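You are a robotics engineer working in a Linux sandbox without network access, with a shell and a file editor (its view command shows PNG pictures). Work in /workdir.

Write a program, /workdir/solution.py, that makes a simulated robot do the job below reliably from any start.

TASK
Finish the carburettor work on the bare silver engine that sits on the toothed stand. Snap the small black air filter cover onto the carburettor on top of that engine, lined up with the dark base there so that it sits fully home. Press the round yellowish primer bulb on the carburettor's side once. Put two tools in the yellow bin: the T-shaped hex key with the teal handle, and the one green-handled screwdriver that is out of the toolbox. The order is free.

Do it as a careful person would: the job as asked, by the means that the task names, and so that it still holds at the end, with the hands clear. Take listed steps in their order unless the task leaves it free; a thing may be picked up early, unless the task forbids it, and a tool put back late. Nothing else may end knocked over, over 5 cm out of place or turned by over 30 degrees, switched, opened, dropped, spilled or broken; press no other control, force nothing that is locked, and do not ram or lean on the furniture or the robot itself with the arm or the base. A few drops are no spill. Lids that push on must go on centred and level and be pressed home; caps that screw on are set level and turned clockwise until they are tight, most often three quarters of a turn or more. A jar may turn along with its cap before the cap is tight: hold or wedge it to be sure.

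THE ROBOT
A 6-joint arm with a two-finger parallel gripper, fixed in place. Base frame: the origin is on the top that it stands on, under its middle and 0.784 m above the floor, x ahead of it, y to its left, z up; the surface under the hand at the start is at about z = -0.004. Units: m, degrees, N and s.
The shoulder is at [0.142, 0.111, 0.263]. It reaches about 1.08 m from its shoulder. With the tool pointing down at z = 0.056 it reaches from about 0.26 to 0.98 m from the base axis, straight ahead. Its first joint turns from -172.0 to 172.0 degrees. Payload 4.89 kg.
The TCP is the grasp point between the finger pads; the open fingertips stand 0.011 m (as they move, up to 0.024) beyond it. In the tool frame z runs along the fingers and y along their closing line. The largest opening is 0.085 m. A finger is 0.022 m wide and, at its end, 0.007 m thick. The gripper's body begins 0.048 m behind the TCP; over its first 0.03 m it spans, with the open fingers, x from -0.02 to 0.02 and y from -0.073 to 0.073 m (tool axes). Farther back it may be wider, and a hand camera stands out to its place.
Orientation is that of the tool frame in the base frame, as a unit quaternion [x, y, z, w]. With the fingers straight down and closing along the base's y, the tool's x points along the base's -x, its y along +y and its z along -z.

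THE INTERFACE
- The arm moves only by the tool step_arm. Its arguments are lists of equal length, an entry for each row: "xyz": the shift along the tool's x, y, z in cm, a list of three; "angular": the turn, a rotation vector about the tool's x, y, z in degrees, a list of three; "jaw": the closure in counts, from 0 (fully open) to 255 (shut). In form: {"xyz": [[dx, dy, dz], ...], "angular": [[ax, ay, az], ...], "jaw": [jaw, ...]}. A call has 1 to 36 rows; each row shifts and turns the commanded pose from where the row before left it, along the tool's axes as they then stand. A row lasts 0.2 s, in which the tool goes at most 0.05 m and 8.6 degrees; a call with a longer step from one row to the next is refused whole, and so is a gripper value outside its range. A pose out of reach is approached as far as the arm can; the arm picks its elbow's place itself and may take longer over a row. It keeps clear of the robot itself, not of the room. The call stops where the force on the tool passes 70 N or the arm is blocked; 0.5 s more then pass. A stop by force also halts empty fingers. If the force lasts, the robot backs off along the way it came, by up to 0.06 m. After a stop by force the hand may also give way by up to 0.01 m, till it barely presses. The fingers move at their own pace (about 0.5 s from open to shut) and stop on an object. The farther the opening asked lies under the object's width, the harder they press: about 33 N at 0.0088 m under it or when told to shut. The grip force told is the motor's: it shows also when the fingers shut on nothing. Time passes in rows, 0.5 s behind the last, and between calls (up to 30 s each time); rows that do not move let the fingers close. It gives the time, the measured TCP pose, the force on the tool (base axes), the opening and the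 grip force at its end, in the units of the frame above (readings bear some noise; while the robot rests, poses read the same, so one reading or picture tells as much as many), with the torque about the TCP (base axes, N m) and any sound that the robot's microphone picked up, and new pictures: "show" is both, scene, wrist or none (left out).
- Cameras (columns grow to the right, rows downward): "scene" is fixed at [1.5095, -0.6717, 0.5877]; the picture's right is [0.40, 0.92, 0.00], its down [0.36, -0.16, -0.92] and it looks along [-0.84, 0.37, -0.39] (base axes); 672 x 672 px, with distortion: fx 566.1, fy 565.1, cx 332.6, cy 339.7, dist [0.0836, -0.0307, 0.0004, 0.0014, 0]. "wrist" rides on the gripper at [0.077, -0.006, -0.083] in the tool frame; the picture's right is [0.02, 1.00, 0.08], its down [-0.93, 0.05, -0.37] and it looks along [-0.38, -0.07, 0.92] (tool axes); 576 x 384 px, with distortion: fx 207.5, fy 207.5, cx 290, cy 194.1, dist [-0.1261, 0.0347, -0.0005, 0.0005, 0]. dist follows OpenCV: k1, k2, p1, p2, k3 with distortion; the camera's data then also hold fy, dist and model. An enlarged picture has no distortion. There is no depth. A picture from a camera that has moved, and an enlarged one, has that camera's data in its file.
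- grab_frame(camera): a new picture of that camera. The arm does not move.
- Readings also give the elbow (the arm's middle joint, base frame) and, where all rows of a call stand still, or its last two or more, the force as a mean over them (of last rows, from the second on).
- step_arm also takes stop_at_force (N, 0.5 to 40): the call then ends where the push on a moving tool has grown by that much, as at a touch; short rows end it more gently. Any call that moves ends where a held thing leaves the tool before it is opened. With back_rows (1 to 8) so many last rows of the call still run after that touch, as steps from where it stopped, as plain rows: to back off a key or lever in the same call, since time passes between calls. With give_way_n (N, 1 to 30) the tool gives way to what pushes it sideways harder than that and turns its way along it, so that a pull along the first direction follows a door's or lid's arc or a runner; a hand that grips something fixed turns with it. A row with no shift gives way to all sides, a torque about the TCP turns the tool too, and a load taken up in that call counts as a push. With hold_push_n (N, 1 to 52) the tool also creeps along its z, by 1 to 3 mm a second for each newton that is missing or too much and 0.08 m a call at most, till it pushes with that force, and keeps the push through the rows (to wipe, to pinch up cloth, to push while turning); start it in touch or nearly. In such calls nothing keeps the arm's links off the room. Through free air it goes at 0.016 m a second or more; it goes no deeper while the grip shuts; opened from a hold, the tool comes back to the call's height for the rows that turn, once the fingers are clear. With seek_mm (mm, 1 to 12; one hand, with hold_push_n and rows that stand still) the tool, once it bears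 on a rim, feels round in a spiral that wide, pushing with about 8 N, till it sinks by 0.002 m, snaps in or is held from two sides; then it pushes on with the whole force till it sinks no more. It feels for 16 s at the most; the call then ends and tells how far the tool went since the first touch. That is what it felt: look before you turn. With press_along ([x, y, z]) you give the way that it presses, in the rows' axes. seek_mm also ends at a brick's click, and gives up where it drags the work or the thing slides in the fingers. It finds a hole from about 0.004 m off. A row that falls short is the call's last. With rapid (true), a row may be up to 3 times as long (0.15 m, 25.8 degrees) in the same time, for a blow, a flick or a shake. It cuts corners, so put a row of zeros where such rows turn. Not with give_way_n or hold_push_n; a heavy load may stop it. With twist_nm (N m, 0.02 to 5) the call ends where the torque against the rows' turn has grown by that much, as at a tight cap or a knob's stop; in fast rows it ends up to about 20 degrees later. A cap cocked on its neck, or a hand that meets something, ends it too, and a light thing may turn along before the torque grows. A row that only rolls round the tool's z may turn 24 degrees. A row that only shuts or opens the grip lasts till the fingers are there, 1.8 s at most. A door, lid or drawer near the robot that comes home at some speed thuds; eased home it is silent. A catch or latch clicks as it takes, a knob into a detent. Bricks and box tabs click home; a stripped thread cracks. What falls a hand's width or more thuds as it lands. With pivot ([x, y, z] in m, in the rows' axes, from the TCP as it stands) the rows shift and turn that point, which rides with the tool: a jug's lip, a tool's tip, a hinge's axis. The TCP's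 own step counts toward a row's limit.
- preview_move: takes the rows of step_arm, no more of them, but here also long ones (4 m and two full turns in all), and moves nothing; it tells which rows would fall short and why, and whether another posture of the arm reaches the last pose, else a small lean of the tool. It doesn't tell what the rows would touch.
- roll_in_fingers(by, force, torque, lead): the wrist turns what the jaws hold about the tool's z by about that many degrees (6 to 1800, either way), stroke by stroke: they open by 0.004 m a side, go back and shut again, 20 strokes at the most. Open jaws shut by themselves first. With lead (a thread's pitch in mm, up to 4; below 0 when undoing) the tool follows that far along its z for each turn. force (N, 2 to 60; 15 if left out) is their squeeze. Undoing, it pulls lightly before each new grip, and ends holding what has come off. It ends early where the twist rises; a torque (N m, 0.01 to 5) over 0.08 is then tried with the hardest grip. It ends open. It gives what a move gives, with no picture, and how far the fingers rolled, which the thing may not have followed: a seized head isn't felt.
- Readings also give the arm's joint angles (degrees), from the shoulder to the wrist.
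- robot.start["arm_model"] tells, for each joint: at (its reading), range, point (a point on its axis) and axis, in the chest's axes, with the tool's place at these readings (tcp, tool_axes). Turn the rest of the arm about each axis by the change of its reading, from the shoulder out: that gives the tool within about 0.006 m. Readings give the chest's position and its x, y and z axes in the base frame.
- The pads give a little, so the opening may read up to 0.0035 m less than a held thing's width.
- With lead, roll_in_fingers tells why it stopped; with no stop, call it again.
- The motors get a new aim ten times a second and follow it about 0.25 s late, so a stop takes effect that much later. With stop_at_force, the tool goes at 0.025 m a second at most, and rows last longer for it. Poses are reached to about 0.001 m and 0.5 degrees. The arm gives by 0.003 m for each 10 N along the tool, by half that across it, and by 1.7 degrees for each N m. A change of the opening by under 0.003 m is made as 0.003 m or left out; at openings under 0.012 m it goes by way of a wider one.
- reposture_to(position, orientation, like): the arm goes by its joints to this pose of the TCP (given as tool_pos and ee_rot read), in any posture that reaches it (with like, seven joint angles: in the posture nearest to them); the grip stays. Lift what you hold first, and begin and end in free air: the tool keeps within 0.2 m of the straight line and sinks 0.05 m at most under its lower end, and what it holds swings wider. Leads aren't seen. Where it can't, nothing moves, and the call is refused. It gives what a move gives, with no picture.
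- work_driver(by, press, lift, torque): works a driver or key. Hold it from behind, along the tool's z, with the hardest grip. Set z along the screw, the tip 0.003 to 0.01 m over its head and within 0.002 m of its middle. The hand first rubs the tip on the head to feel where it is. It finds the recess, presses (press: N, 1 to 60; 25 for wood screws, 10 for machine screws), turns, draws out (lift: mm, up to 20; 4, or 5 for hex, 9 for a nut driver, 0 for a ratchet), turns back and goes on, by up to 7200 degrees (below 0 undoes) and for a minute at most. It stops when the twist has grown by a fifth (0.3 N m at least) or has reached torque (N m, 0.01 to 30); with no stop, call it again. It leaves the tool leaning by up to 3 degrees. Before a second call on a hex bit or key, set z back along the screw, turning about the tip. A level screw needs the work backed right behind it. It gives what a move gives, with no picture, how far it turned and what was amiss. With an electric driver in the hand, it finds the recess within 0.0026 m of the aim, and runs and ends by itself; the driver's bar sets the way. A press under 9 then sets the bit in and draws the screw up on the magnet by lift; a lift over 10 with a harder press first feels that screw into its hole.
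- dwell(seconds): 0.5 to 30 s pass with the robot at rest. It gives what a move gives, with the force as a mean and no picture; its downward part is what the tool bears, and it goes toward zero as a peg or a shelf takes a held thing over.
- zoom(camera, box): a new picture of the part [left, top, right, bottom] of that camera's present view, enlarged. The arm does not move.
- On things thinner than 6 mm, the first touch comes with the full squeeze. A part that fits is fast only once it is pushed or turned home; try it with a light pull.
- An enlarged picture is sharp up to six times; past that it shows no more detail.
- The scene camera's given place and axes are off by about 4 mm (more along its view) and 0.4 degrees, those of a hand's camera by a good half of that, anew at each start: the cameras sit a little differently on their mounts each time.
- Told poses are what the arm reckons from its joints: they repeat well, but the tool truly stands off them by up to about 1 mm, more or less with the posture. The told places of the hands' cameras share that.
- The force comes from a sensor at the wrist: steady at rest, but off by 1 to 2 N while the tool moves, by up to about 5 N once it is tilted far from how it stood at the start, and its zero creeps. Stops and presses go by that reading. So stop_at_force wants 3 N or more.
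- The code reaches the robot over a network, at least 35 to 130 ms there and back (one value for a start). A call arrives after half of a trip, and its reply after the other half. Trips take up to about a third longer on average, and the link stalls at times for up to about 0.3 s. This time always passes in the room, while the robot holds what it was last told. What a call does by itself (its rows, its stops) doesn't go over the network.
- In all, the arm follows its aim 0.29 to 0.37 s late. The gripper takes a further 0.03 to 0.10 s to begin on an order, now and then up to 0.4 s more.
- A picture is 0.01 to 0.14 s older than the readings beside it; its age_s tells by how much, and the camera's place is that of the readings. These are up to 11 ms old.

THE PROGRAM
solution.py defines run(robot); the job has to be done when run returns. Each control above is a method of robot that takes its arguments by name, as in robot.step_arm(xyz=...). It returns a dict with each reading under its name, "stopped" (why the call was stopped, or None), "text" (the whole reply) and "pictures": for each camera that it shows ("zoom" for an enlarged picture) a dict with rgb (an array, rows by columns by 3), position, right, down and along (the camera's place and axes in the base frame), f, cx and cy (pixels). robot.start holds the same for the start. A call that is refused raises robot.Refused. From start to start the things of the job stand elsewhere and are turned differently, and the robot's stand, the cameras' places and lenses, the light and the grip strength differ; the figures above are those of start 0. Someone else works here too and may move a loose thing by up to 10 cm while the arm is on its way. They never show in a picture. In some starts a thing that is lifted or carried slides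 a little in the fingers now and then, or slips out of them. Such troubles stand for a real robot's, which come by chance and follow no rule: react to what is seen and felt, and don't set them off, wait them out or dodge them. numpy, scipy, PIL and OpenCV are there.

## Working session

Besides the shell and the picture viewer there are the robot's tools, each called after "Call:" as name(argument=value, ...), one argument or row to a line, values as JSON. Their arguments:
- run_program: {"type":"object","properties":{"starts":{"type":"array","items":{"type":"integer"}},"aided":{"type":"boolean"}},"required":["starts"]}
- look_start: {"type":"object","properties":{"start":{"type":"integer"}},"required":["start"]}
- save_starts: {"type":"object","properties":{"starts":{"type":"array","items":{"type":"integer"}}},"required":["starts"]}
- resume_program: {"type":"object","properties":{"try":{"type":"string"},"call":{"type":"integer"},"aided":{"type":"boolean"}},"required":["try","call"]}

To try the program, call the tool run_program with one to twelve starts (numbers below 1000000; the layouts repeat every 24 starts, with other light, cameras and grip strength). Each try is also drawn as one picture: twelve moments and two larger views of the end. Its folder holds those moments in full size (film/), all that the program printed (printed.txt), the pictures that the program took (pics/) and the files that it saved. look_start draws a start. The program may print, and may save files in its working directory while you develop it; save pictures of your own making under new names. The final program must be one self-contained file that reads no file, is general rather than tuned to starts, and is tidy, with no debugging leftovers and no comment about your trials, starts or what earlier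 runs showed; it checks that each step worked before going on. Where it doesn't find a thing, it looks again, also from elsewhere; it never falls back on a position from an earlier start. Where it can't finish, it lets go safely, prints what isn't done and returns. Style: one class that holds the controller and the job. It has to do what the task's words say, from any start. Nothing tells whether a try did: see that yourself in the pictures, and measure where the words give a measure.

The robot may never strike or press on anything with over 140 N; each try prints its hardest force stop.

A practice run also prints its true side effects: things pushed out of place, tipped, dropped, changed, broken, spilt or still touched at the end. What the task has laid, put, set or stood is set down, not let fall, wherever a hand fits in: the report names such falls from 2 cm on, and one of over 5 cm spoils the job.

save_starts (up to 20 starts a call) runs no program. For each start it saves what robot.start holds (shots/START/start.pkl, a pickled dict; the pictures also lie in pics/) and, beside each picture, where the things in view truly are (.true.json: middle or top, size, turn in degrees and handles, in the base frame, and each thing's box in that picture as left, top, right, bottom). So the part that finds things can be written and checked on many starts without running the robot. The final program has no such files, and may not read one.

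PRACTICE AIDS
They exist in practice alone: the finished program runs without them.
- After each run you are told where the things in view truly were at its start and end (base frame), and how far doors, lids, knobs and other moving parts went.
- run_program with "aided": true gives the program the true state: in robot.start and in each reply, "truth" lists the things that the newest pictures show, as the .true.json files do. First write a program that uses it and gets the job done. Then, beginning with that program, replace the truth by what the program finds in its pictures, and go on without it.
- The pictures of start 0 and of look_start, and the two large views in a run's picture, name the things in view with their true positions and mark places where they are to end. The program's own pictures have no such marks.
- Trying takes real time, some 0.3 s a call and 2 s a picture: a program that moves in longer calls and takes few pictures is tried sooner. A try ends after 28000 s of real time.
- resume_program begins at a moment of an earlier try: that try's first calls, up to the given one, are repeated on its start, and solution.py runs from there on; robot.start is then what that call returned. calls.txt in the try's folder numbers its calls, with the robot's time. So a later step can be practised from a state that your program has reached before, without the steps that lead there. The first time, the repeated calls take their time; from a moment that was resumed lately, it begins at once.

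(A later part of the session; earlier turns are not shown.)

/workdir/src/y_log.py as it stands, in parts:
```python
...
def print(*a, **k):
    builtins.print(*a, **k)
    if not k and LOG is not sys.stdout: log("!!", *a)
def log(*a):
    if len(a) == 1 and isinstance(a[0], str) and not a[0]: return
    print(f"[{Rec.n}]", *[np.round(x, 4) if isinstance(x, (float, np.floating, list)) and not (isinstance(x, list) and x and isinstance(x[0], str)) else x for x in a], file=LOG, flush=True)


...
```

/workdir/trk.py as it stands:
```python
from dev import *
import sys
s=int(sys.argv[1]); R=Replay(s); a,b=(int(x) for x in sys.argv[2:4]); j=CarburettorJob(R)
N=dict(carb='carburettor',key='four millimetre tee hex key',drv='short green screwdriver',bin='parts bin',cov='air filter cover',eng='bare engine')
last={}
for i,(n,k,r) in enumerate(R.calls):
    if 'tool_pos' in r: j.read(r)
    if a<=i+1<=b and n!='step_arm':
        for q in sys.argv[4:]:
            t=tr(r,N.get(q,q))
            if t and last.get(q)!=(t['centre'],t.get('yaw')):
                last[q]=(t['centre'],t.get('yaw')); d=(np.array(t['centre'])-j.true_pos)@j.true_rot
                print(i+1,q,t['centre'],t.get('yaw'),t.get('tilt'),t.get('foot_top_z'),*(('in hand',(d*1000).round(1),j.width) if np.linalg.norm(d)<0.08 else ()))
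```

Call:
run_program(
  starts=[54,55,56,57,58,59,60,61,62,63,64,66],
  aided=true,
)

```text
start 54: the program ran to its end; ended at 539 s after 322 calls; force stops 0; side effects: none; picture: runs/031_start54/film.png
truly, at the start (base frame, m): carburettor middle [0.437, -0.268, 0.26], turned 50.0 degrees; primer bulb middle [0.453, -0.229, 0.257], slid to -0.0 (shut 0.0, open 0.006); four millimetre tee hex key middle [0.814, 0.095, 0.0], turned -120.0 degrees; parts bin middle [0.835, -0.581, 0.057], turned -142.0 degrees; short green screwdriver middle [0.487, -0.48, -0.001], turned 89.0 degrees; throttle lever middle [0.421, -0.231, 0.257], turned to -0.0 degrees (shut 0.0, open 60.0); right carburettor screw middle [0.429, -0.24, 0.257], turned 50.0 degrees; ignition lead middle [0.588, 0.132, 0.122]; spark plug boot middle [0.623, 0.158, 0.144], turned 105.0 degrees; left carburettor screw middle [0.437, -0.268, 0.257], turned 50.0 degrees; intake block middle [0.433, -0.253, 0.232], turned 50.0 degrees; choke lever middle [0.463, -0.295, 0.269], turned to 0.0 degrees (shut 0.0, open 40.0); spare engine spark plug middle [0.624, 0.165, 0.123], turned 105.0 degrees; spark plug middle [0.384, -0.203, 0.181], turned 50.0 degrees; second engine cover middle [0.595, 0.219, 0.099], turned 105.0 degrees; starter cup middle [0.456, -0.284, 0.193], turned to 0.0 degrees (shut 0.0, open 360.0)
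truly, at the end (base frame, m): carburettor middle [0.437, -0.269, 0.26], turned 49.0 degrees; primer bulb middle [0.454, -0.23, 0.257], slid to -0.0 (shut 0.0, open 0.006); four millimetre tee hex key middle [0.813, -0.547, 0.004], turned 108.0 degrees; parts bin middle [0.835, -0.581, 0.057], turned -142.0 degrees; short green screwdriver middle [0.784, -0.574, 0.01], turned -64.0 degrees; air filter cover middle [0.437, -0.276, 0.294], turned -131.0 degrees; choke lever middle [0.463, -0.296, 0.269], turned to 0.0 degrees (shut 0.0, open 40.0); throttle lever middle [0.421, -0.231, 0.257], turned to -0.0 degrees (shut 0.0, open 60.0); intake block middle [0.433, -0.254, 0.232], turned 51.0 degrees; starter cup middle [0.456, -0.284, 0.193], turned to 0.0 degrees (shut 0.0, open 360.0); bare engine middle [0.442, -0.275, 0.196], turned 51.0 degrees; stop switch wire middle [0.354, -0.326, 0.203]; spark plug middle [0.383, -0.204, 0.181], turned 51.0 degrees; sprocket engine stand middle [0.443, -0.26, 0.061], turned 85.0 degrees
truly, parts that move: primer bulb slides from 0 (shut) to 6 (open) mm: -0 at the start, -0 to 6 on the way, -0 at the end; throttle lever turns from 0 (shut) to 60 (open) degrees: -0 at the start, -0 to -0 on the way, -0 at the end; choke lever turns from 0 (shut) to 40 (open) degrees: 0 at the start, 0 to 0 on the way, 0 at the end; starter cup turns from 0 (shut) to 360 (open) degrees: 0 at the start, 0 to 0 on the way, 0 at the end
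Trying again: the cover has not snapped on.
Trying again: no way to bring the air filter cover to its place.
Trying again: no way to bring the air filter cover to its place.

start 55: the program ran to its end; ended at 328 s after 161 calls; force stops 0; side effects: none; picture: runs/031_start55/film.png
truly, at the start (base frame, m): carburettor middle [0.472, -0.214, 0.266], turned 56.0 degrees; primer bulb middle [0.484, -0.173, 0.262], slid to -0.0 (shut 0.0, open 0.006); four millimetre tee hex key middle [0.665, 0.074, 0.005], turned -136.0 degrees; parts bin middle [0.734, -0.668, 0.062], turned -159.0 degrees; short green screwdriver middle [0.867, -0.185, 0.004], turned 21.0 degrees; choke lever middle [0.501, -0.238, 0.275], turned to 0.0 degrees (shut 0.0, open 40.0); intake block middle [0.467, -0.199, 0.237], turned 56.0 degrees; starter cup middle [0.492, -0.228, 0.198], turned to 0.0 degrees (shut 0.0, open 360.0); bare engine middle [0.478, -0.22, 0.201], turned 56.0 degrees; sprocket engine stand middle [0.477, -0.205, 0.066], turned 91.0 degrees; stop switch wire middle [0.395, -0.278, 0.208]; ignition lead middle [0.583, 0.199, 0.127]; spark plug boot middle [0.615, 0.229, 0.149], turned 111.0 degrees; spare engine spark plug middle [0.616, 0.235, 0.129], turned 111.0 degrees; oily cotton rag middle [0.687, -0.148, 0.01]; spare engine cover screw middle [0.585, 0.273, 0.134], turned 111.0 degrees
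truly, at the end (base frame, m): carburettor middle [0.472, -0.216, 0.266], turned 56.0 degrees; primer bulb middle [0.485, -0.175, 0.262], slid to -0.0 (shut 0.0, open 0.006); four millimetre tee hex key middle [0.743, -0.643, 0.009], turned -39.0 degrees; parts bin middle [0.734, -0.668, 0.062], turned -159.0 degrees; short green screwdriver middle [0.731, -0.709, 0.008], turned -84.0 degrees; air filter cover middle [0.473, -0.222, 0.3], turned -126.0 degrees; choke lever middle [0.501, -0.239, 0.275], turned to 0.0 degrees (shut 0.0, open 40.0); throttle lever middle [0.452, -0.18, 0.262], turned to -0.0 degrees (shut 0.0, open 60.0); intake block middle [0.466, -0.2, 0.237], turned 56.0 degrees; starter cup middle [0.492, -0.227, 0.198], turned to 0.0 degrees (shut 0.0, open 360.0); bare engine middle [0.478, -0.22, 0.201], turned 56.0 degrees; stop switch wire middle [0.395, -0.279, 0.208]; spark plug middle [0.412, -0.155, 0.186], turned 56.0 degrees; sprocket engine stand middle [0.477, -0.205, 0.066], turned 91.0 degrees
truly, parts that move: primer bulb slides from 0 (shut) to 6 (open) mm: -0 at the start, -0 to 6 on the way, -0 at the end; choke lever turns from 0 (shut) to 40 (open) degrees: 0 at the start, 0 to 0 on the way, 0 at the end; starter cup turns from 0 (shut) to 360 (open) degrees: 0 at the start, 0 to 0 on the way, 0 at the end; throttle lever turns from 0 (shut) to 60 (open) degrees: -0 at the start, -0 to -0 on the way, -0 at the end; teal pliers handle turns from 0 (shut) to 32 (open) degrees: -0 at the start, -0 to -0 on the way, -0 at the end

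start 56: the program ran to its end; ended at 355 s after 177 calls; force stops 0; side effects: none; picture: runs/031_start56/film.png
truly, at the start (base frame, m): carburettor middle [0.647, -0.116, 0.261], turned -83.0 degrees; primer bulb middle [0.664, -0.154, 0.257], slid to -0.0 (shut 0.0, open 0.006); four millimetre tee hex key middle [0.691, -0.665, 0.0], turned 143.0 degrees; parts bin middle [0.28, -0.241, 0.059], turned -6.0 degrees; short green screwdriver middle [0.475, -0.441, 0.0], turned -12.0 degrees
truly, at the end (base frame, m): carburettor middle [0.648, -0.114, 0.261], turned -84.0 degrees; primer bulb middle [0.665, -0.153, 0.257], slid to -0.0 (shut 0.0, open 0.006); four millimetre tee hex key middle [0.276, -0.243, 0.004], turned -97.0 degrees; parts bin middle [0.28, -0.241, 0.059], turned -6.0 degrees; short green screwdriver middle [0.247, -0.277, 0.004], turned -76.0 degrees; air filter cover middle [0.643, -0.11, 0.295], turned 96.0 degrees; choke lever middle [0.611, -0.115, 0.27], turned to 0.0 degrees (shut 0.0, open 40.0); throttle lever middle [0.687, -0.129, 0.257], turned to -0.0 degrees (shut 0.0, open 60.0); intake block middle [0.661, -0.123, 0.232], turned -84.0 degrees; starter cup middle [0.623, -0.119, 0.193], turned to -0.0 degrees (shut 0.0, open 360.0); bare engine middle [0.639, -0.115, 0.196], turned -83.0 degrees; stop switch wire middle [0.662, -0.016, 0.203]; spark plug middle [0.731, -0.121, 0.181], turned -83.0 degrees; sprocket engine stand middle [0.649, -0.125, 0.061], turned -48.0 degrees
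truly, parts that move: primer bulb slides from 0 (shut) to 6 (open) mm: -0 at the start, -0 to 6 on the way, -0 at the end; choke lever turns from 0 (shut) to 40 (open) degrees: 0 at the start, 0 to 0 on the way, 0 at the end; throttle lever turns from 0 (shut) to 60 (open) degrees: -0 at the start, -0 to -0 on the way, -0 at the end; starter cup turns from 0 (shut) to 360 (open) degrees: 0 at the start, 0 to 0 on the way, -0 at the end

start 57: the program ran to its end; ended at 325 s after 159 calls; force stops 0; side effects: none; picture: runs/031_start57/film.png
truly, at the start (base frame, m): carburettor middle [0.52, -0.189, 0.266], turned 57.0 degrees; primer bulb middle [0.531, -0.149, 0.263], slid to -0.0 (shut 0.0, open 0.006); four millimetre tee hex key middle [0.791, 0.285, 0.005], turned 177.0 degrees; parts bin middle [0.819, -0.438, 0.055], turned 159.0 degrees; short green screwdriver middle [0.875, -0.051, 0.005], turned -68.0 degrees; left carburettor screw middle [0.519, -0.189, 0.263], turned 57.0 degrees; right carburettor screw middle [0.509, -0.162, 0.263], turned 57.0 degrees; throttle lever middle [0.499, -0.154, 0.263], turned to -0.0 degrees (shut 0.0, open 60.0); intake block middle [0.514, -0.175, 0.238], turned 57.0 degrees; stop switch wire middle [0.444, -0.255, 0.209]; bare engine middle [0.526, -0.196, 0.202], turned 57.0 degrees; starter cup middle [0.541, -0.202, 0.199], turned to 0.0 degrees (shut 0.0, open 360.0); spark plug middle [0.459, -0.131, 0.187], turned 57.0 degrees; sprocket engine stand middle [0.524, -0.18, 0.067], turned 92.0 degrees
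truly, at the end (base frame, m): carburettor middle [0.52, -0.191, 0.266], turned 57.0 degrees; primer bulb middle [0.531, -0.15, 0.263], slid to -0.0 (shut 0.0, open 0.006); parts bin middle [0.819, -0.438, 0.055], turned 159.0 degrees; short green screwdriver middle [0.797, -0.483, 0.009], turned 109.0 degrees; air filter cover middle [0.521, -0.197, 0.3], turned -124.0 degrees; choke lever middle [0.549, -0.214, 0.275], turned to 0.0 degrees (shut 0.0, open 40.0); throttle lever middle [0.499, -0.156, 0.263], turned to -0.0 degrees (shut 0.0, open 60.0); intake block middle [0.514, -0.175, 0.238], turned 57.0 degrees; starter cup middle [0.54, -0.202, 0.199], turned to 0.0 degrees (shut 0.0, open 360.0); bare engine middle [0.526, -0.196, 0.202], turned 57.0 degrees; stop switch wire middle [0.444, -0.256, 0.209]; spark plug middle [0.458, -0.132, 0.187], turned 57.0 degrees; sprocket engine stand middle [0.524, -0.18, 0.067], turned 92.0 degrees
truly, parts that move: primer bulb slides from 0 (shut) to 6 (open) mm: -0 at the start, -0 to 6 on the way, -0 at the end; throttle lever turns from 0 (shut) to 60 (open) degrees: -0 at the start, -0 to -0 on the way, -0 at the end; starter cup turns from 0 (shut) to 360 (open) degrees: 0 at the start, 0 to 0 on the way, 0 at the end; choke lever turns from 0 (shut) to 40 (open) degrees: 0 at the start, 0 to 0 on the way, 0 at the end

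start 58: the program ran to its end; ended at 497 s after 233 calls; force stops 0; side effects: none; picture: runs/031_start58/film.png
truly, at the start (base frame, m): carburettor middle [0.419, -0.61, 0.268], turned -122.0 degrees; primer bulb middle [0.408, -0.651, 0.264], slid to -0.0 (shut 0.0, open 0.006); four millimetre tee hex key middle [0.174, -1.061, 0.007], turned -55.0 degrees; parts bin middle [0.068, -0.503, 0.057], turned -7.0 degrees; short green screwdriver middle [0.183, -0.482, 0.007], turned -99.0 degrees; spark plug boot middle [0.731, -0.215, 0.159], turned -145.0 degrees; stop switch wire middle [0.493, -0.542, 0.21]; engine cover middle [0.693, -0.255, 0.101], turned -145.0 degrees; choke lever middle [0.389, -0.588, 0.277], turned to 0.0 degrees (shut 0.0, open 40.0); tin lid middle [0.53, -0.086, 0.093], turned -72.0 degrees; glue tube middle [0.553, -0.128, 0.072], turned 107.0 degrees; left carburettor screw middle [0.419, -0.61, 0.265], turned -122.0 degrees; wire brush middle [0.563, -0.088, 0.08], turned 87.0 degrees; spark plug socket middle [0.581, -0.092, 0.079], turned 86.0 degrees; ignition lead middle [0.771, -0.236, 0.141]; sealant tube middle [0.549, -0.067, 0.071], turned -86.0 degrees
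truly, at the end (base frame, m): carburettor middle [0.42, -0.61, 0.268], turned -122.0 degrees; primer bulb middle [0.409, -0.651, 0.264], slid to -0.0 (shut 0.0, open 0.006); four millimetre tee hex key middle [0.054, -0.467, 0.011], turned 112.0 degrees; parts bin middle [0.068, -0.503, 0.057], turned -7.0 degrees; short green screwdriver middle [0.018, -0.53, 0.01], turned -107.0 degrees; air filter cover middle [0.419, -0.604, 0.302], turned 58.0 degrees; choke lever middle [0.39, -0.588, 0.277], turned to 0.0 degrees (shut 0.0, open 40.0); throttle lever middle [0.442, -0.645, 0.264], turned to -0.0 degrees (shut 0.0, open 60.0); intake block middle [0.425, -0.624, 0.239], turned -121.0 degrees; starter cup middle [0.398, -0.598, 0.2], turned to -0.0 degrees (shut 0.0, open 360.0); bare engine middle [0.413, -0.604, 0.204], turned -121.0 degrees; stop switch wire middle [0.493, -0.542, 0.21]; spark plug middle [0.482, -0.666, 0.188], turned -121.0 degrees; sprocket engine stand middle [0.414, -0.619, 0.068], turned -87.0 degrees
truly, parts that move: primer bulb slides from 0 (shut) to 6 (open) mm: -0 at the start, -0 to 6 on the way, -0 at the end; choke lever turns from 0 (shut) to 40 (open) degrees: 0 at the start, 0 to 0 on the way, 0 at the end; starter cup turns from 0 (shut) to 360 (open) degrees: 0 at the start, 0 to 0 on the way, -0 at the end; throttle lever turns from 0 (shut) to 60 (open) degrees: -0 at the start, -0 to -0 on the way, -0 at the end
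Trying again: no way to slide the yellow bin.
Trying again: the air filter cover slipped out of the fingers.

start 59: the program ran to its end; ended at 404 s after 222 calls; force stops 0; side effects: none; picture: runs/031_start59/film.png
truly, at the start (base frame, m): carburettor middle [0.522, -0.199, 0.261], turned 58.0 degrees; primer bulb middle [0.533, -0.158, 0.258], slid to -0.0 (shut 0.0, open 0.006); four millimetre tee hex key middle [0.813, 0.165, 0.0], turned 179.0 degrees; parts bin middle [0.889, -0.508, 0.049], turned -23.0 degrees; short green screwdriver middle [0.914, -0.258, 0.0], turned 31.0 degrees; choke lever middle [0.552, -0.221, 0.27], turned to 0.0 degrees (shut 0.0, open 40.0); left carburettor screw middle [0.522, -0.199, 0.258], turned 58.0 degrees; right carburettor screw middle [0.51, -0.171, 0.258], turned 58.0 degrees; throttle lever middle [0.5, -0.164, 0.258], turned to -0.0 degrees (shut 0.0, open 60.0); intake block middle [0.516, -0.185, 0.233], turned 58.0 degrees; starter cup middle [0.543, -0.211, 0.194], turned to 0.0 degrees (shut 0.0, open 360.0); bare engine middle [0.529, -0.205, 0.197], turned 58.0 degrees; stop switch wire middle [0.448, -0.267, 0.204]; spark plug middle [0.46, -0.142, 0.182], turned 58.0 degrees; sprocket engine stand middle [0.526, -0.19, 0.062], turned 93.0 degrees
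truly, at the end (base frame, m): carburettor middle [0.522, -0.2, 0.261], turned 58.0 degrees; primer bulb middle [0.532, -0.159, 0.258], slid to -0.0 (shut 0.0, open 0.006); four millimetre tee hex key middle [0.894, -0.501, 0.004], turned 38.0 degrees; parts bin middle [0.88, -0.5, 0.049], turned -23.0 degrees; short green screwdriver middle [0.878, -0.449, 0.004], turned -143.0 degrees; air filter cover middle [0.523, -0.206, 0.295], turned -122.0 degrees; choke lever middle [0.552, -0.222, 0.27], turned to 0.0 degrees (shut 0.0, open 40.0); throttle lever middle [0.5, -0.165, 0.258], turned to -0.0 degrees (shut 0.0, open 60.0); intake block middle [0.516, -0.185, 0.233], turned 58.0 degrees; starter cup middle [0.543, -0.211, 0.194], turned to 0.0 degrees (shut 0.0, open 360.0); bare engine middle [0.528, -0.205, 0.197], turned 59.0 degrees; stop switch wire middle [0.448, -0.267, 0.204]; spark plug middle [0.46, -0.142, 0.182], turned 59.0 degrees; sprocket engine stand middle [0.526, -0.19, 0.062], turned 93.0 degrees
truly, parts that move: primer bulb slides from 0 (shut) to 6 (open) mm: -0 at the start, -0 to 6 on the way, -0 at the end; choke lever turns from 0 (shut) to 40 (open) degrees: 0 at the start, 0 to 0 on the way, 0 at the end; throttle lever turns from 0 (shut) to 60 (open) degrees: -0 at the start, -0 to -0 on the way, -0 at the end; starter cup turns from 0 (shut) to 360 (open) degrees: 0 at the start, 0 to 0 on the way, 0 at the end

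start 60: the program ran to its end; ended at 312 s after 159 calls; force stops 0; side effects: none; picture: runs/031_start60/film.png
truly, at the start (base frame, m): carburettor middle [0.849, -0.231, 0.261], turned -78.0 degrees; primer bulb middle [0.87, -0.268, 0.258], slid to -0.0 (shut 0.0, open 0.006); four millimetre tee hex key middle [0.757, -0.697, 0.0], turned 76.0 degrees; parts bin middle [0.306, -0.284, 0.052], turned 124.0 degrees; short green screwdriver middle [0.696, -0.485, 0.0], turned 132.0 degrees; choke lever middle [0.812, -0.236, 0.27], turned to 0.0 degrees (shut 0.0, open 40.0); stop switch wire middle [0.855, -0.131, 0.204]; wire brush middle [0.591, 0.246, 0.073], turned 130.0 degrees; left carburettor screw middle [0.85, -0.231, 0.258], turned -78.0 degrees; sealant tube middle [0.567, 0.251, 0.065], turned -42.0 degrees; spark plug socket middle [0.607, 0.255, 0.072], turned 130.0 degrees
truly, at the end (base frame, m): carburettor middle [0.85, -0.229, 0.261], turned -79.0 degrees; primer bulb middle [0.87, -0.267, 0.258], slid to -0.0 (shut 0.0, open 0.006); four millimetre tee hex key middle [0.324, -0.285, 0.004], turned 3.0 degrees; parts bin middle [0.306, -0.284, 0.052], turned 124.0 degrees; short green screwdriver middle [0.334, -0.238, 0.004], turned -177.0 degrees; air filter cover middle [0.845, -0.226, 0.295], turned 101.0 degrees; choke lever middle [0.813, -0.233, 0.27], turned to 0.0 degrees (shut 0.0, open 40.0); throttle lever middle [0.89, -0.24, 0.258], turned to -0.0 degrees (shut 0.0, open 60.0); intake block middle [0.864, -0.237, 0.233], turned -78.0 degrees; starter cup middle [0.825, -0.236, 0.194], turned to -0.0 degrees (shut 0.0, open 360.0); bare engine middle [0.84, -0.231, 0.197], turned -78.0 degrees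; stop switch wire middle [0.855, -0.131, 0.204]; spark plug middle [0.933, -0.228, 0.182], turned -78.0 degrees; sprocket engine stand middle [0.852, -0.241, 0.062], turned -43.0 degrees
truly, parts that move: primer bulb slides from 0 (shut) to 6 (open) mm: -0 at the start, -0 to 6 on the way, -0 at the end; choke lever turns from 0 (shut) to 40 (open) degrees: 0 at the start, 0 to 0 on the way, 0 at the end; throttle lever turns from 0 (shut) to 60 (open) degrees: -0 at the start, -0 to -0 on the way, -0 at the end; starter cup turns from 0 (shut) to 360 (open) degrees: 0 at the start, 0 to 0 on the way, -0 at the end

start 61: the program ran to its end; ended at 260 s after 153 calls; force stops 0; side effects: none; picture: runs/031_start61/film.png
truly, at the start (base frame, m): carburettor middle [0.863, 0.365, 0.264], turned -37.0 degrees; primer bulb middle [0.903, 0.35, 0.261], slid to -0.0 (shut 0.0, open 0.006); four millimetre tee hex key middle [1.064, -0.073, 0.003], turned 80.0 degrees; parts bin middle [0.515, -0.047, 0.06], turned -99.0 degrees; short green screwdriver middle [0.737, -0.056, 0.003], turned 37.0 degrees; choke lever middle [0.838, 0.337, 0.273], turned to 0.0 degrees (shut 0.0, open 40.0); left carburettor screw middle [0.863, 0.365, 0.261], turned -37.0 degrees; stop switch wire middle [0.803, 0.445, 0.207]
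truly, at the end (base frame, m): carburettor middle [0.862, 0.366, 0.264], turned -38.0 degrees; primer bulb middle [0.902, 0.351, 0.261], slid to -0.0 (shut 0.0, open 0.006); parts bin middle [0.515, -0.047, 0.06], turned -99.0 degrees; air filter cover middle [0.856, 0.366, 0.298], turned 141.0 degrees; choke lever middle [0.837, 0.339, 0.273], turned to 0.0 degrees (shut 0.0, open 40.0); throttle lever middle [0.9, 0.384, 0.261], turned to -0.0 degrees (shut 0.0, open 60.0); intake block middle [0.877, 0.37, 0.236], turned -37.0 degrees; stop switch wire middle [0.803, 0.445, 0.207]; starter cup middle [0.848, 0.345, 0.197], turned to -0.0 degrees (shut 0.0, open 360.0); bare engine middle [0.856, 0.359, 0.2], turned -37.0 degrees; spark plug middle [0.925, 0.421, 0.185], turned -37.0 degrees; sprocket engine stand middle [0.872, 0.36, 0.065], turned -2.0 degrees
truly, parts that move: primer bulb slides from 0 (shut) to 6 (open) mm: -0 at the start, -0 to 6 on the way, -0 at the end; choke lever turns from 0 (shut) to 40 (open) degrees: 0 at the start, 0 to 0 on the way, 0 at the end; throttle lever turns from 0 (shut) to 60 (open) degrees: -0 at the start, -0 to -0 on the way, -0 at the end; starter cup turns from 0 (shut) to 360 (open) degrees: 0 at the start, 0 to 0 on the way, -0 at the end; red pliers handle turns from 0 (shut) to 32 (open) degrees: 0 at the start, 0 to 0 on the way, 0 at the end

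start 62: the program ran to its end; ended at 278 s after 159 calls; force stops 0; side effects: none; picture: runs/031_start62/film.png
truly, at the start (base frame, m): carburettor middle [0.491, -0.226, 0.26], turned 58.0 degrees; primer bulb middle [0.502, -0.185, 0.257], slid to -0.0 (shut 0.0, open 0.006); four millimetre tee hex key middle [0.674, -0.015, -0.001], turned 54.0 degrees; parts bin middle [0.788, -0.42, 0.051], turned 39.0 degrees; short green screwdriver middle [0.828, -0.158, -0.001], turned 9.0 degrees; choke lever middle [0.521, -0.248, 0.269], turned to 0.0 degrees (shut 0.0, open 40.0); right carburettor screw middle [0.479, -0.198, 0.257], turned 58.0 degrees; left carburettor screw middle [0.491, -0.225, 0.257], turned 58.0 degrees; throttle lever middle [0.47, -0.191, 0.257], turned to -0.0 degrees (shut 0.0, open 60.0); intake block middle [0.485, -0.211, 0.232], turned 58.0 degrees; starter cup middle [0.512, -0.238, 0.193], turned to 0.0 degrees (shut 0.0, open 360.0); bare engine middle [0.497, -0.232, 0.196], turned 58.0 degrees; spark plug middle [0.429, -0.168, 0.181], turned 58.0 degrees; stop switch wire middle [0.417, -0.293, 0.203]; sprocket engine stand middle [0.495, -0.217, 0.061], turned 93.0 degrees
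truly, at the end (base frame, m): carburettor middle [0.489, -0.226, 0.26], turned 57.0 degrees; primer bulb middle [0.501, -0.185, 0.257], slid to -0.0 (shut 0.0, open 0.006); parts bin middle [0.788, -0.42, 0.051], turned 39.0 degrees; short green screwdriver middle [0.752, -0.418, 0.003], turned -71.0 degrees; air filter cover middle [0.49, -0.232, 0.294], turned -123.0 degrees; choke lever middle [0.518, -0.249, 0.269], turned to 0.0 degrees (shut 0.0, open 40.0); throttle lever middle [0.468, -0.191, 0.257], turned to -0.0 degrees (shut 0.0, open 60.0); intake block middle [0.484, -0.212, 0.232], turned 57.0 degrees; starter cup middle [0.512, -0.238, 0.193], turned to 0.0 degrees (shut 0.0, open 360.0); bare engine middle [0.497, -0.232, 0.196], turned 58.0 degrees; stop switch wire middle [0.417, -0.293, 0.203]; spark plug middle [0.429, -0.169, 0.181], turned 58.0 degrees; sprocket engine stand middle [0.495, -0.217, 0.061], turned 93.0 degrees
truly, parts that move: primer bulb slides from 0 (shut) to 6 (open) mm: -0 at the start, -0 to 6 on the way, -0 at the end; choke lever turns from 0 (shut) to 40 (open) degrees: 0 at the start, 0 to 0 on the way, 0 at the end; throttle lever turns from 0 (shut) to 60 (open) degrees: -0 at the start, -0 to -0 on the way, -0 at the end; starter cup turns from 0 (shut) to 360 (open) degrees: 0 at the start, 0 to 0 on the way, 0 at the end

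start 63: the program ran to its end; ended at 940 s after 563 calls; force stops 0; side effects: none; picture: runs/031_start63/film.png
truly, at the start (base frame, m): carburettor middle [0.883, -0.198, 0.268], turned -74.0 degrees; primer bulb middle [0.907, -0.233, 0.265], slid to -0.0 (shut 0.0, open 0.006); four millimetre tee hex key middle [0.812, -0.657, 0.008], turned 77.0 degrees; parts bin middle [0.395, -0.303, 0.061], turned -128.0 degrees; short green screwdriver middle [0.673, -0.484, 0.007], turned 142.0 degrees
truly, at the end (base frame, m): carburettor middle [0.885, -0.199, 0.268], turned -72.0 degrees; primer bulb middle [0.91, -0.233, 0.265], slid to -0.0 (shut 0.0, open 0.006); parts bin middle [0.396, -0.301, 0.061], turned -128.0 degrees; air filter cover middle [0.88, -0.196, 0.303], turned 108.0 degrees; choke lever middle [0.849, -0.208, 0.278], turned to 0.0 degrees (shut 0.0, open 40.0); intake block middle [0.899, -0.203, 0.24], turned -72.0 degrees; starter cup middle [0.86, -0.205, 0.201], turned to -0.0 degrees (shut 0.0, open 360.0); bare engine middle [0.875, -0.199, 0.204], turned -73.0 degrees; stop switch wire middle [0.882, -0.098, 0.211]; sprocket engine stand middle [0.887, -0.208, 0.069], turned -39.0 degrees
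truly, parts that move: primer bulb slides from 0 (shut) to 6 (open) mm: -0 at the start, -0 to 6 on the way, -0 at the end; choke lever turns from 0 (shut) to 40 (open) degrees: 0 at the start, 0 to 0 on the way, 0 at the end; starter cup turns from 0 (shut) to 360 (open) degrees: 0 at the start, 0 to 0 on the way, -0 at the end; throttle lever turns from 0 (shut) to 60 (open) degrees: -0 at the start, -0 to -0 on the way, -0 at the end; teal pliers handle turns from 0 (shut) to 32 (open) degrees: -0 at the start, -0 to -0 on the way, -0 at the end; red pliers handle turns from 0 (shut) to 32 (open) degrees: 0 at the start, 0 to 0 on the way, 0 at the end
Trying again: the air filter cover slipped out of the fingers.
Trying again: the cover has not snapped on.
Trying again: the cover has not snapped on.
Trying again: the air filter cover slipped out of the fingers.

start 64: the program ran to its end; ended at 280 s after 163 calls; force stops 0; side effects: none; picture: runs/031_start64/film.png
truly, at the start (base frame, m): carburettor middle [0.427, -0.193, 0.263], turned 55.0 degrees; primer bulb middle [0.44, -0.152, 0.26], slid to -0.0 (shut 0.0, open 0.006); four millimetre tee hex key middle [0.468, 0.133, 0.003], turned 107.0 degrees; parts bin middle [0.674, -0.38, 0.053], turned -156.0 degrees; short green screwdriver middle [0.657, 0.003, 0.002], turned -57.0 degrees; stop switch wire middle [0.349, -0.256, 0.206]; choke lever middle [0.456, -0.217, 0.272], turned to 0.0 degrees (shut 0.0, open 40.0); red engine cover screw middle [0.125, -0.532, 0.128], turned 32.0 degrees; spark plug boot middle [0.092, -0.568, 0.155], turned 32.0 degrees; left carburettor screw middle [0.427, -0.192, 0.26], turned 55.0 degrees; engine cover middle [0.132, -0.53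, 0.096], turned 32.0 degrees; right carburettor screw middle [0.417, -0.164, 0.26], turned 55.0 degrees; throttle lever middle [0.408, -0.156, 0.26], turned to -0.0 degrees (shut 0.0, open 60.0); intake block middle [0.422, -0.178, 0.235], turned 55.0 degrees; ignition lead middle [0.053, -0.545, 0.136]; starter cup middle [0.448, -0.206, 0.196], turned to 0.0 degrees (shut 0.0, open 360.0)
truly, at the end (base frame, m): carburettor middle [0.425, -0.193, 0.263], turned 54.0 degrees; primer bulb middle [0.438, -0.153, 0.26], slid to -0.0 (shut 0.0, open 0.006); four millimetre tee hex key middle [0.656, -0.381, 0.006], turned 144.0 degrees; parts bin middle [0.674, -0.38, 0.053], turned -156.0 degrees; short green screwdriver middle [0.663, -0.328, 0.006], turned -36.0 degrees; air filter cover middle [0.426, -0.199, 0.297], turned -126.0 degrees; choke lever middle [0.453, -0.217, 0.272], turned to 0.0 degrees (shut 0.0, open 40.0); intake block middle [0.421, -0.178, 0.235], turned 55.0 degrees; starter cup middle [0.447, -0.206, 0.196], turned to 0.0 degrees (shut 0.0, open 360.0); bare engine middle [0.433, -0.199, 0.199], turned 56.0 degrees; stop switch wire middle [0.35, -0.257, 0.206]; sprocket engine stand middle [0.432, -0.184, 0.064], turned 90.0 degrees
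truly, parts that move: primer bulb slides from 0 (shut) to 6 (open) mm: -0 at the start, -0 to 6 on the way, -0 at the end; choke lever turns from 0 (shut) to 40 (open) degrees: 0 at the start, 0 to 0 on the way, 0 at the end; throttle lever turns from 0 (shut) to 60 (open) degrees: -0 at the start, -0 to -0 on the way, -0 at the end; starter cup turns from 0 (shut) to 360 (open) degrees: 0 at the start, 0 to 0 on the way, 0 at the end; red pliers handle turns from 0 (shut) to 32 (open) degrees: 0 at the start, 0 to 0 on the way, 0 at the end

start 66: the program ran to its end; ended at 470 s after 248 calls; force stops 0; side effects: none; picture: runs/031_start66/film.png
truly, at the start (base frame, m): carburettor middle [0.35, -0.81, 0.262], turned -130.0 degrees; primer bulb middle [0.334, -0.85, 0.258], slid to -0.0 (shut 0.0, open 0.006); four millimetre tee hex key middle [0.033, -1.108, 0.001], turned -108.0 degrees; parts bin middle [0.099, -0.329, 0.05], turned 83.0 degrees; short green screwdriver middle [0.144, -0.731, 0.001], turned -143.0 degrees
truly, at the end (base frame, m): carburettor middle [0.352, -0.81, 0.262], turned -131.0 degrees; primer bulb middle [0.335, -0.849, 0.258], slid to -0.0 (shut 0.0, open 0.006); parts bin middle [0.103, -0.33, 0.05], turned 83.0 degrees; air filter cover middle [0.352, -0.804, 0.296], turned 49.0 degrees; choke lever middle [0.326, -0.784, 0.271], turned to 0.0 degrees (shut 0.0, open 40.0); throttle lever middle [0.368, -0.848, 0.258], turned to -0.0 degrees (shut 0.0, open 60.0); intake block middle [0.355, -0.825, 0.233], turned -130.0 degrees; stop switch wire middle [0.433, -0.753, 0.204]; starter cup middle [0.331, -0.795, 0.194], turned to 0.0 degrees (shut 0.0, open 360.0); bare engine middle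 [0.345, -0.803, 0.197], turned -130.0 degrees; spark plug middle [0.404, -0.875, 0.182], turned -130.0 degrees; sprocket engine stand middle [0.344, -0.819, 0.062], turned -95.0 degrees
truly, parts that move: primer bulb slides from 0 (shut) to 6 (open) mm: -0 at the start, -0 to 6 on the way, -0 at the end; choke lever turns from 0 (shut) to 40 (open) degrees: 0 at the start, 0 to 0 on the way, 0 at the end; throttle lever turns from 0 (shut) to 60 (open) degrees: -0 at the start, -0 to -0 on the way, -0 at the end; starter cup turns from 0 (shut) to 360 (open) degrees: 0 at the start, 0 to 0 on the way, 0 at the end; teal pliers handle turns from 0 (shut) to 32 (open) degrees: -0 at the start, -0 to -0 on the way, -0 at the end; red pliers handle turns from 0 (shut) to 32 (open) degrees: 0 at the start, 0 to 0 on the way, 0 at the end; toolbox lid turns from 0 (shut) to 180 (open) degrees: 180 at the start, 180 to 180 on the way, 180 at the end; toolbox hasp turns from 186 (shut) to 0 (open) degrees: -0 at the start, -0 to -0 on the way, -0 at the end
```

```bash
cd /workdir && python chk.py 031
```

```text
031_start54 322 {'key': [-3, -40, 13], 'drv': [35, -36, 19]} 59:click 318:snap | F50 
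      [268] !! Trying again: the cover has not snapped on.
      [272] !! Trying again: no way to bring the air filter cover to its place.
      [276] !! Trying again: no way to bring the air filter cover to its place.
031_start55 161 {'key': [-17, -20, 13], 'drv': [17, 37, 12]} 51:click 156:snap | F23 
031_start56 177 {'key': [-3, -2, 13], 'drv': [-29, -39, 13]} 58:click 171:snap | F33 ['143:LEANT']
031_start57 159 {'key': [-19, 10, 12], 'drv': [4, 49, 12]} 49:click 154:snap | F23 
031_start58 233 {'key': [-18, 34, 13], 'drv': [-46, -32, 12]} 50:click 227:snap | F20 ['195:stopped in row 7: the held t']
      [106] !! Trying again: no way to slide the yellow bin.
      [195] !! Trying again: the air filter cover slipped out of the fingers.
031_start59 222 {'key': [13, 4, 12], 'drv': [-21, 46, 12]} 50:click 215:snap | F20 
031_start60 159 {'key': [-10, -14, 12], 'drv': [22, -48, 12]} 49:click 154:snap | F19 
031_start61 153 {'key': [-37, -12, 13], 'drv': [19, -41, 12]} 48:click 146:snap | F21 
031_start62 159 {'key': [4, -6, 12], 'drv': [-26, 24, 12]} 50:click 155:snap | F23 
031_start63 563 {'key': [-23, 22, 13], 'drv': [-3, -18, 12]} 50:click 149:thud 464:thud 554:snap | F51 ['149:stopped in row 10: the held ', '464:stopped in row 8: the held t', '512:stopped in row 8: the force ']
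      [149] !! Trying again: the air filter cover slipped out of the fingers.
      [301] !! Trying again: the cover has not snapped on.
      [432] !! Trying again: the cover has not snapped on.
      [464] !! Trying again: the air filter cover slipped out of the fingers.
031_start64 163 {'key': [16, -6, 12], 'drv': [-11, -51, 12]} 57:click 158:snap | F18 
031_start66 248 {'key': [17, -25, 13], 'drv': [-10, 10, 12]} 42:click 241:snap | F22 
```

```bash
cd /workdir && cat > pu.py <<'E'
import sys,re,glob
f=sorted(glob.glob(f'runs/*_start{sys.argv[1]}/log.txt'))[-1]; a,b=int(sys.argv[2]),int(sys.argv[3]); o=''
for l in open(f):
    m=re.match(r'\[(\d+)\]',l)
    if not m or not a<=int(m[1])<=b: continue
    m=re.search(r'push (\S+) \[(.*?)\] (\w+)',l)
    if m:
        F=[float(x) for x in m[2].split()]
        if F[2]>3: o+=' %.1f:%.0f%s'%(float(m[1]),F[2],'*' if m[3]=='True' else ''); last=F
    else:
        if o: print('   push',o,last[:2]); o=''
        print(l.strip().replace('np.float64','').replace('array','')[:150])
if o: print('   push',o)
E
python pu.py 54 120 330; python trk.py 54 130 330 cov carb
```

```text
[121] check bin 61 0.8197 0.918
[128] put down screwdriver [ 0.0001 -0.001  -0.0015] [-1.69  0.34  5.57]
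[134] bin [ 0.8342 -0.5815 -0.0088 -2.4806] [0.1523 0.2483 0.138 ] 0.7879
[135] screwdriver [ 0.7835 -0.5737  0.0069 -1.1207] 1.4168
[137] base [ 0.4359 -0.2756  0.2792  0.8574] 1.4283
[142] air filter cover [ 0.2762 -0.3958 -0.0088  1.4941] 1.1981 0.6885
[142] plan air filter cover 0.3 ((0.3), ([-0.    ,  0.001 ,  0.0196]), ([ 0., -0., -1.]))
[144] air filter cover [ 0.2766 -0.3962 -0.0088  1.4971] 0.9026 0.856
[152] gripped air filter cover 0.0605 [-0.51 -0.18 -0.86] 27.9 [ 0.0004 -0.0003 -0.0002]
[156] screw [-1.0698 10.0503  0.    ] 0.981
   push  0.8:7 0.7:12 0.5:19 0.4:23 -1.3:26 -4.5:27 [-3.89, 4.2]
[169] screw [ 0.8335 -3.2135  0.    ] 1.3397
   push  -0.1:3 -0.4:9 -0.5:14 -0.7:19 -1.3:24 -1.5:28 -1.6:36 [-2.95, 4.71]
[185] screw [ 0.2178 -3.5584  0.    ] 1.2494
   push  -1.4:6 -1.6:12 -1.7:17 -1.8:24 -2.3:28 -2.4:33 -2.7:38 -2.8:43 -2.8:49 [-2.74, 5.91]
[204] screw [ 0.0326 -0.1312  0.    ] 1.2354
   push  -0.7:7 -0.9:14 -1.0:19 -1.2:25 -1.4:31 -1.5:36 [-4.84, 3.05]
[219] screw [ 0.3206 -0.0785  0.    ] 1.2471
   push  -0.9:7 -1.1:15 -1.2:19 -1.8:23 -2.0:28 -2.1:36 [-1.97, 4.22]
[235] screw [ 0.4192 -0.2847  0.    ] 1.2128
   push  -1.2:7 -1.5:12 -1.9:16 -2.2:21 -2.2:28 -2.2:33 [-2.02, 3.49]
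[250] screw [-0.963   0.1301  0.    ] 1.2494
   push  -0.7:8 -0.9:13 -1.2:18 -1.4:23 -1.7:28 -2.1:35 [-4.29, 4.49]
[266] screw [1.9441 0.5983 0.    ] 1.1866
[268] !! Trying again: the cover has not snapped on.
[272] base [ 0.4369 -0.2758  0.2791  0.8476] 1.3956
[272] !! Trying again: no way to bring the air filter cover to its place.
[276] base [ 0.4371 -0.2759  0.279   0.849 ] 1.3943
[276] !! Trying again: no way to bring the air filter cover to its place.
[284] put down air filter cover [0.0006 0.0003 0.0019] [-0.89  1.29  5.62]
[290] base [ 0.4369 -0.2757  0.2794  0.8486] 1.4437
[295] air filter cover [ 0.2721 -0.3955 -0.0069  1.5204] 1.1567 1.0197
[295] plan air filter cover 0.6181 ((0.6181355240893764), ([0.    , 0.0099, 0.0212]), ([-0.    , -0.2079, -0.9781]))
[297] air filter cover [ 0.2728 -0.3954 -0.0069  1.5225] 1.4812 1.141
[305] gripped air filter cover 0.0621 [ 0.05 -0.29  0.1 ] 28.4 [-0.0004  0.0007 -0.0002]
[308] screw [ 0.6664 -1.7962  0.    ] 1.304
   push  2.6:5 2.3:10 1.9:14 0.6:19 0.4:23 0.1:30*
134 carb [0.436, -0.269, 0.26] 50.0 0 [0.242, 0.279]
137 cov [0.276, -0.396, 0.004] 86.0 0 [-0.009, 0.018]
156 cov [0.44, -0.279, 0.32] -131.0 3 [0.304, 0.335] in hand [3.7 0.1 9.2] 0.058
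169 cov [0.432, -0.274, 0.292] -131.0 1 [0.278, 0.307] in hand [ 5.3 -0.1  4.4] 0.0589
169 carb [0.436, -0.27, 0.26] 50.0 1 [0.241, 0.28] in hand [ 5.3 -5.7 36.4] 0.0589
185 cov [0.436, -0.277, 0.295] -131.0 1 [0.281, 0.31] in hand [5.3 0.2 1.9] 0.0589
185 carb [0.436, -0.27, 0.26] 47.0 1 [0.241, 0.28] in hand [ 0.1 -5.2 36.8] 0.0589
204 cov [0.439, -0.279, 0.295] -131.0 1 [0.281, 0.309] in hand [5.9 0.3 1.1] 0.0589
219 cov [0.437, -0.277, 0.296] -131.0 1 [0.281, 0.31] in hand [5.5 0.7 0.6] 0.0584
219 carb [0.436, -0.27, 0.26] 50.0 1 [0.241, 0.28] in hand [-0.4 -4.5 36.4] 0.0584
235 cov [0.44, -0.28, 0.295] -131.0 1 [0.281, 0.31] in hand [5.7 0.8 1.5] 0.0584
235 carb [0.436, -0.27, 0.26] 49.0 1 [0.241, 0.28] in hand [-4.3 -4.5 36.3] 0.0584
250 cov [0.44, -0.277, 0.295] -131.0 1 [0.281, 0.309] in hand [5.5 0.8 1.3] 0.0584
250 carb [0.437, -0.269, 0.26] 49.0 1 [0.241, 0.28] in hand [-2.4 -4.3 36.1] 0.0584
266 cov [0.438, -0.28, 0.295] -131.0 4 [0.279, 0.311] in hand [5.  0.2 1.2] 0.0584
272 cov [0.366, -0.221, 0.341] -130.0 2 [0.325, 0.356] in hand [5.3 0.7 1. ] 0.0584
276 cov [0.368, -0.221, 0.341] -130.0 2 [0.326, 0.357] in hand [5.5 0.3 1.5] 0.0584
292 cov [0.272, -0.396, 0.004] 87.0 0 [-0.009, 0.018]
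308 cov [0.437, -0.275, 0.32] -131.0 0 [0.306, 0.334] in hand [ 7.7  0.1 11.8] 0.0621
```

```bash
cd /workdir && python pu.py 63 120 570 | grep -v "\] air filter cover"; python trk.py 63 130 570 cov | cut -c1-110
```

```text
[120] put down screwdriver [ 0.0023  0.0037 -0.0082] [1.41 0.82 2.37]
[128] bin [ 0.3976 -0.3033 -0.0002 -2.2385] [0.1383 0.238  0.1287] 0.8456
[129] screwdriver [ 0.3841 -0.2872  0.0017 -1.3714] 1.5163
[131] base [ 0.8776 -0.1936  0.2876  4.9924] 1.3813
[136] plan air filter cover 0.7581 ((0.7580501701275364), ([-0.    ,  0.001 ,  0.0196]), ([ 0., -0., -1.]))
[147] gripped air filter cover 0.0604 [0.77 0.84 0.11] 26.3 [ 0.0002 -0.0004 -0.0002]
[149] !! Trying again: the air filter cover slipped out of the fingers.
[154] base [ 0.8777 -0.1936  0.2883  4.9931] 1.2923
[159] plan air filter cover 0.6283 ((0.6283185307179585), ([-0.    ,  0.0119,  0.0224]), ([-0.   , -0.5  , -0.866]))
[169] gripped air filter cover 0.0616 [1.65 2.03 3.17] 27.0 [0.0004 0.0001 0.0003]
[172] screw [0.0551 5.4366 0.    ] 0.7685
   push  -1.8:7 -1.8:11 -1.9:14 -1.9:19 -2.0:23 -2.0:27 [-1.52, 2.14]
[186] screw [ 0.3192 -3.0128  0.    ] 0.7197
   push  4.2:6 4.1:10 4.0:16 4.0:19 3.9:24 3.8:27 3.5:31 -0.4:31 -1.7:30 -3.2:32 -3.7:36 [2.88, 1.75]
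[205] screw [ 0.7312 16.3123  0.    ] 0.7668
   push  -1.3:6 -1.3:11 -1.3:14 -1.3:19 -1.3:23 -1.4:28 -1.4:32 -1.4:36 -1.3:41 -1.4:45 -1.7:49 [-0.99, 2.1]
[226] screw [0.3014 1.4473 0.    ] 0.7517
   push  -1.9:3 -2.0:8 -2.0:12 -2.1:16 -2.1:20 -2.1:24 -2.2:28 -3.1:32 -3.3:34 [-0.59, 3.75]
[245] screw [0.0514 0.4171 0.    ] 0.7375
   push  -0.2:4 -0.4:7 -0.8:12 -1.0:15 -1.2:19 -1.3:24 -1.3:27 -1.3:32 [-0.17, 1.08]
[262] screw [-0.3863 -3.9389  0.    ] 0.7645
   push  -1.1:7 -1.3:11 -1.5:14 -1.7:18 -1.8:23 -1.8:26 -2.0:31 -2.0:35 [-2.67, 1.76]
[280] screw [0.5279 1.5908 0.    ] 0.7425
   push  -2.0:4 -2.5:8 -2.5:12 -2.5:16 -2.5:20 -2.6:25 -2.6:28 -3.7:31 -3.8:35 [-1.59, 1.83]
[299] screw [-0.0302  3.8275  0.    ] 0.7288
[301] !! Trying again: the cover has not snapped on.
[305] base [ 0.878  -0.1964  0.2881  5.0403] 1.4453
[307] screw [-0.7114  2.9418  0.    ] 0.763
   push  -0.9:6 -0.9:11 -0.9:14 -1.0:19 -1.1:23 -1.3:27 -1.4:30 [-1.33, 1.19]
[321] screw [-0.3811 -3.0015  0.    ] 0.6839
   push  -1.6:6 -1.7:10 -1.7:14 -1.8:18 -1.8:23 -1.8:26 -2.2:31 -2.3:34 [-1.11, 3.54]
[339] screw [ 0.3512 -1.1983  0.    ] 0.7202
   push  0.8:6 -1.7:8 -1.8:11 -1.8:15 -1.9:20 -1.9:23 -1.9:28 -2.0:31 -2.1:36 -2.2:39 -2.3:43 -2.5:47 [0.01, 8.27]
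[360] screw [0.6681 2.9459 0.    ] 0.7278
   push  -1.2:7 -1.4:11 -1.5:14 -1.9:19 -1.9:22 -1.9:27 -2.0:31 -2.0:36 [-1.81, 3.59]
[377] screw [-0.8425 -2.0125  0.    ] 0.6497
   push  2.5:3 2.2:7 2.1:12 2.0:15 1.8:20 1.7:23 1.5:28 1.4:31 1.3:35 [-1.53, 1.41]
[394] screw [ -0.4177 -17.3524   0.    ] 0.795
   push  -1.7:5 -1.8:9 -1.9:12 -2.1:17 -2.2:21 -2.0:25 -2.1:29 -2.2:34 [-1.9, -1.99]
[412] screw [-0.4643  4.2316  0.    ] 0.784
   push  -0.9:6 -1.0:10 -1.2:15 -1.2:18 -1.4:21 -1.5:26 -1.6:30 -1.6:35 [-3.34, 3.09]
[430] screw [ 1.6286 -3.798   0.    ] 0.8035
[432] !! Trying again: the cover has not snapped on.
[441] put down air filter cover [-0.0011  0.0007  0.0013] [-0.33  1.32  7.63]
[447] base [ 0.8797 -0.196   0.288   5.0288] 1.3298
[452] plan air filter cover 0.5027 ((0.5026548245743669), ([-0.    ,  0.0112,  0.0222]), ([ 0.    , -0.4067, -0.9135]))
[462] gripped air filter cover 0.0619 [ 1.42  2.49 -0.39] 26.7 [ 0.0007  0.0002 -0.0003]
[464] !! Trying again: the air filter cover slipped out of the fingers.
[469] base [ 0.8795 -0.1962  0.2881  5.0284] 1.3111
[489] gripped air filter cover 0.0633 [1.61 2.17 0.47] 26.5 [-0.0002 -0.0003  0.001 ]
[497] put down air filter cover [-0.0001 -0.001   0.0007] [-0.53  1.53  7.04]
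[512] quarter 0.0608 [ 0.0002 -0.001   0.0013] [2.5 2.6 0.7]
[518] quarter 0.0576 [ 0.0007 -0.0001  0.0007] [2.39 3.31 1.17]
[526] plan air filter cover 0.0 ((0.0), ([-0.    ,  0.008 ,  0.0193]), ([ 0., -0., -1.]))
[536] gripped air filter cover 0.0619 [0.24 1.67 2.85] 26.3 [-0.0005  0.0001  0.0002]
[539] screw [0.2832 4.6084 0.    ] 1.1783
   push  2.2:3 2.1:7 -1.1:8 -1.2:11 -1.2:14 -1.3:19 -1.3:23 -1.4:28 [-0.47, 1.25]
[553] screw [ 0.206  -1.0425  0.    ] 1.2462
   push  0.2:7* 0.1:11* 0.1:16* 0.0:20*
131 cov [0.857, 0.007, 0.012] -37.0 0 [-0.001, 0.026]
156 cov [0.95, 0.013, 0.012] -2.0 0 [-0.001, 0.026]
172 cov [0.879, -0.193, 0.333] 105.0 0 [0.32, 0.347] in hand [-6.6 -0.1 16.2] 0.0616
186 cov [0.885, -0.192, 0.301] 105.0 1 [0.286, 0.315] in hand [-7.   0.  15.5] 0.0616
205 cov [0.868, -0.197, 0.3] 107.0 2 [0.285, 0.315] in hand [5.8 0.4 7.1] 0.0564
226 cov [0.882, -0.193, 0.3] 107.0 1 [0.286, 0.315] in hand [6.4 0.7 7. ] 0.0564
245 cov [0.886, -0.192, 0.3] 107.0 1 [0.286, 0.315] in hand [5.7 0.2 5.8] 0.0564
262 cov [0.881, -0.193, 0.301] 107.0 0 [0.287, 0.315] in hand [5.8 0.8 5.3] 0.0564
280 cov [0.881, -0.195, 0.301] 107.0 0 [0.287, 0.315] in hand [5.3 0.9 5.6] 0.0564
299 cov [0.881, -0.192, 0.3] 107.0 1 [0.286, 0.315] in hand [ 5.8 -0.1  4.2] 0.0564
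305 cov [0.891, -0.108, 0.346] 171.0 30 [0.313, 0.378] in hand [5.5 0.6 3.7] 0.0564
307 cov [0.881, -0.196, 0.328] 109.0 1 [0.314, 0.342] in hand [7.7 0.5 3.4] 0.0557
321 cov [0.886, -0.195, 0.3] 109.0 1 [0.286, 0.315] in hand [ 8.1 -0.2  3.2] 0.0557
339 cov [0.882, -0.195, 0.3] 109.0 1 [0.286, 0.315] in hand [8.1 0.  2.8] 0.0557
360 cov [0.881, -0.195, 0.301] 109.0 1 [0.286, 0.315] in hand [7.7 0.5 1.1] 0.056
377 cov [0.886, -0.195, 0.301] 109.0 0 [0.287, 0.314] in hand [ 7.2 -0.   1.2] 0.0557
394 cov [0.879, -0.196, 0.303] 109.0 1 [0.289, 0.317] in hand [ 8.6 -0.1  1.7] 0.0553
412 cov [0.865, -0.204, 0.303] 109.0 2 [0.288, 0.317] in hand [8.6 0.  1.6] 0.0553
430 cov [0.868, -0.196, 0.303] 109.0 1 [0.289, 0.317] in hand [8.4 0.6 2.2] 0.0553
449 cov [0.947, 0.031, 0.012] -1.0 0 [-0.001, 0.026]
471 cov [0.998, 0.042, 0.012] -163.0 180 [-0.001, 0.026]
503 cov [0.703, -0.091, 0.012] 172.0 180 [-0.001, 0.026]
523 cov [0.705, -0.083, 0.012] 172.0 0 [-0.001, 0.026]
539 cov [0.877, -0.198, 0.33] 108.0 0 [0.317, 0.344] in hand [-5.4  0.1  8.3] 0.0619
553 cov [0.881, -0.195, 0.3] 108.0 1 [0.286, 0.315] in hand [-5.7  0.6  8. ] 0.0619
```

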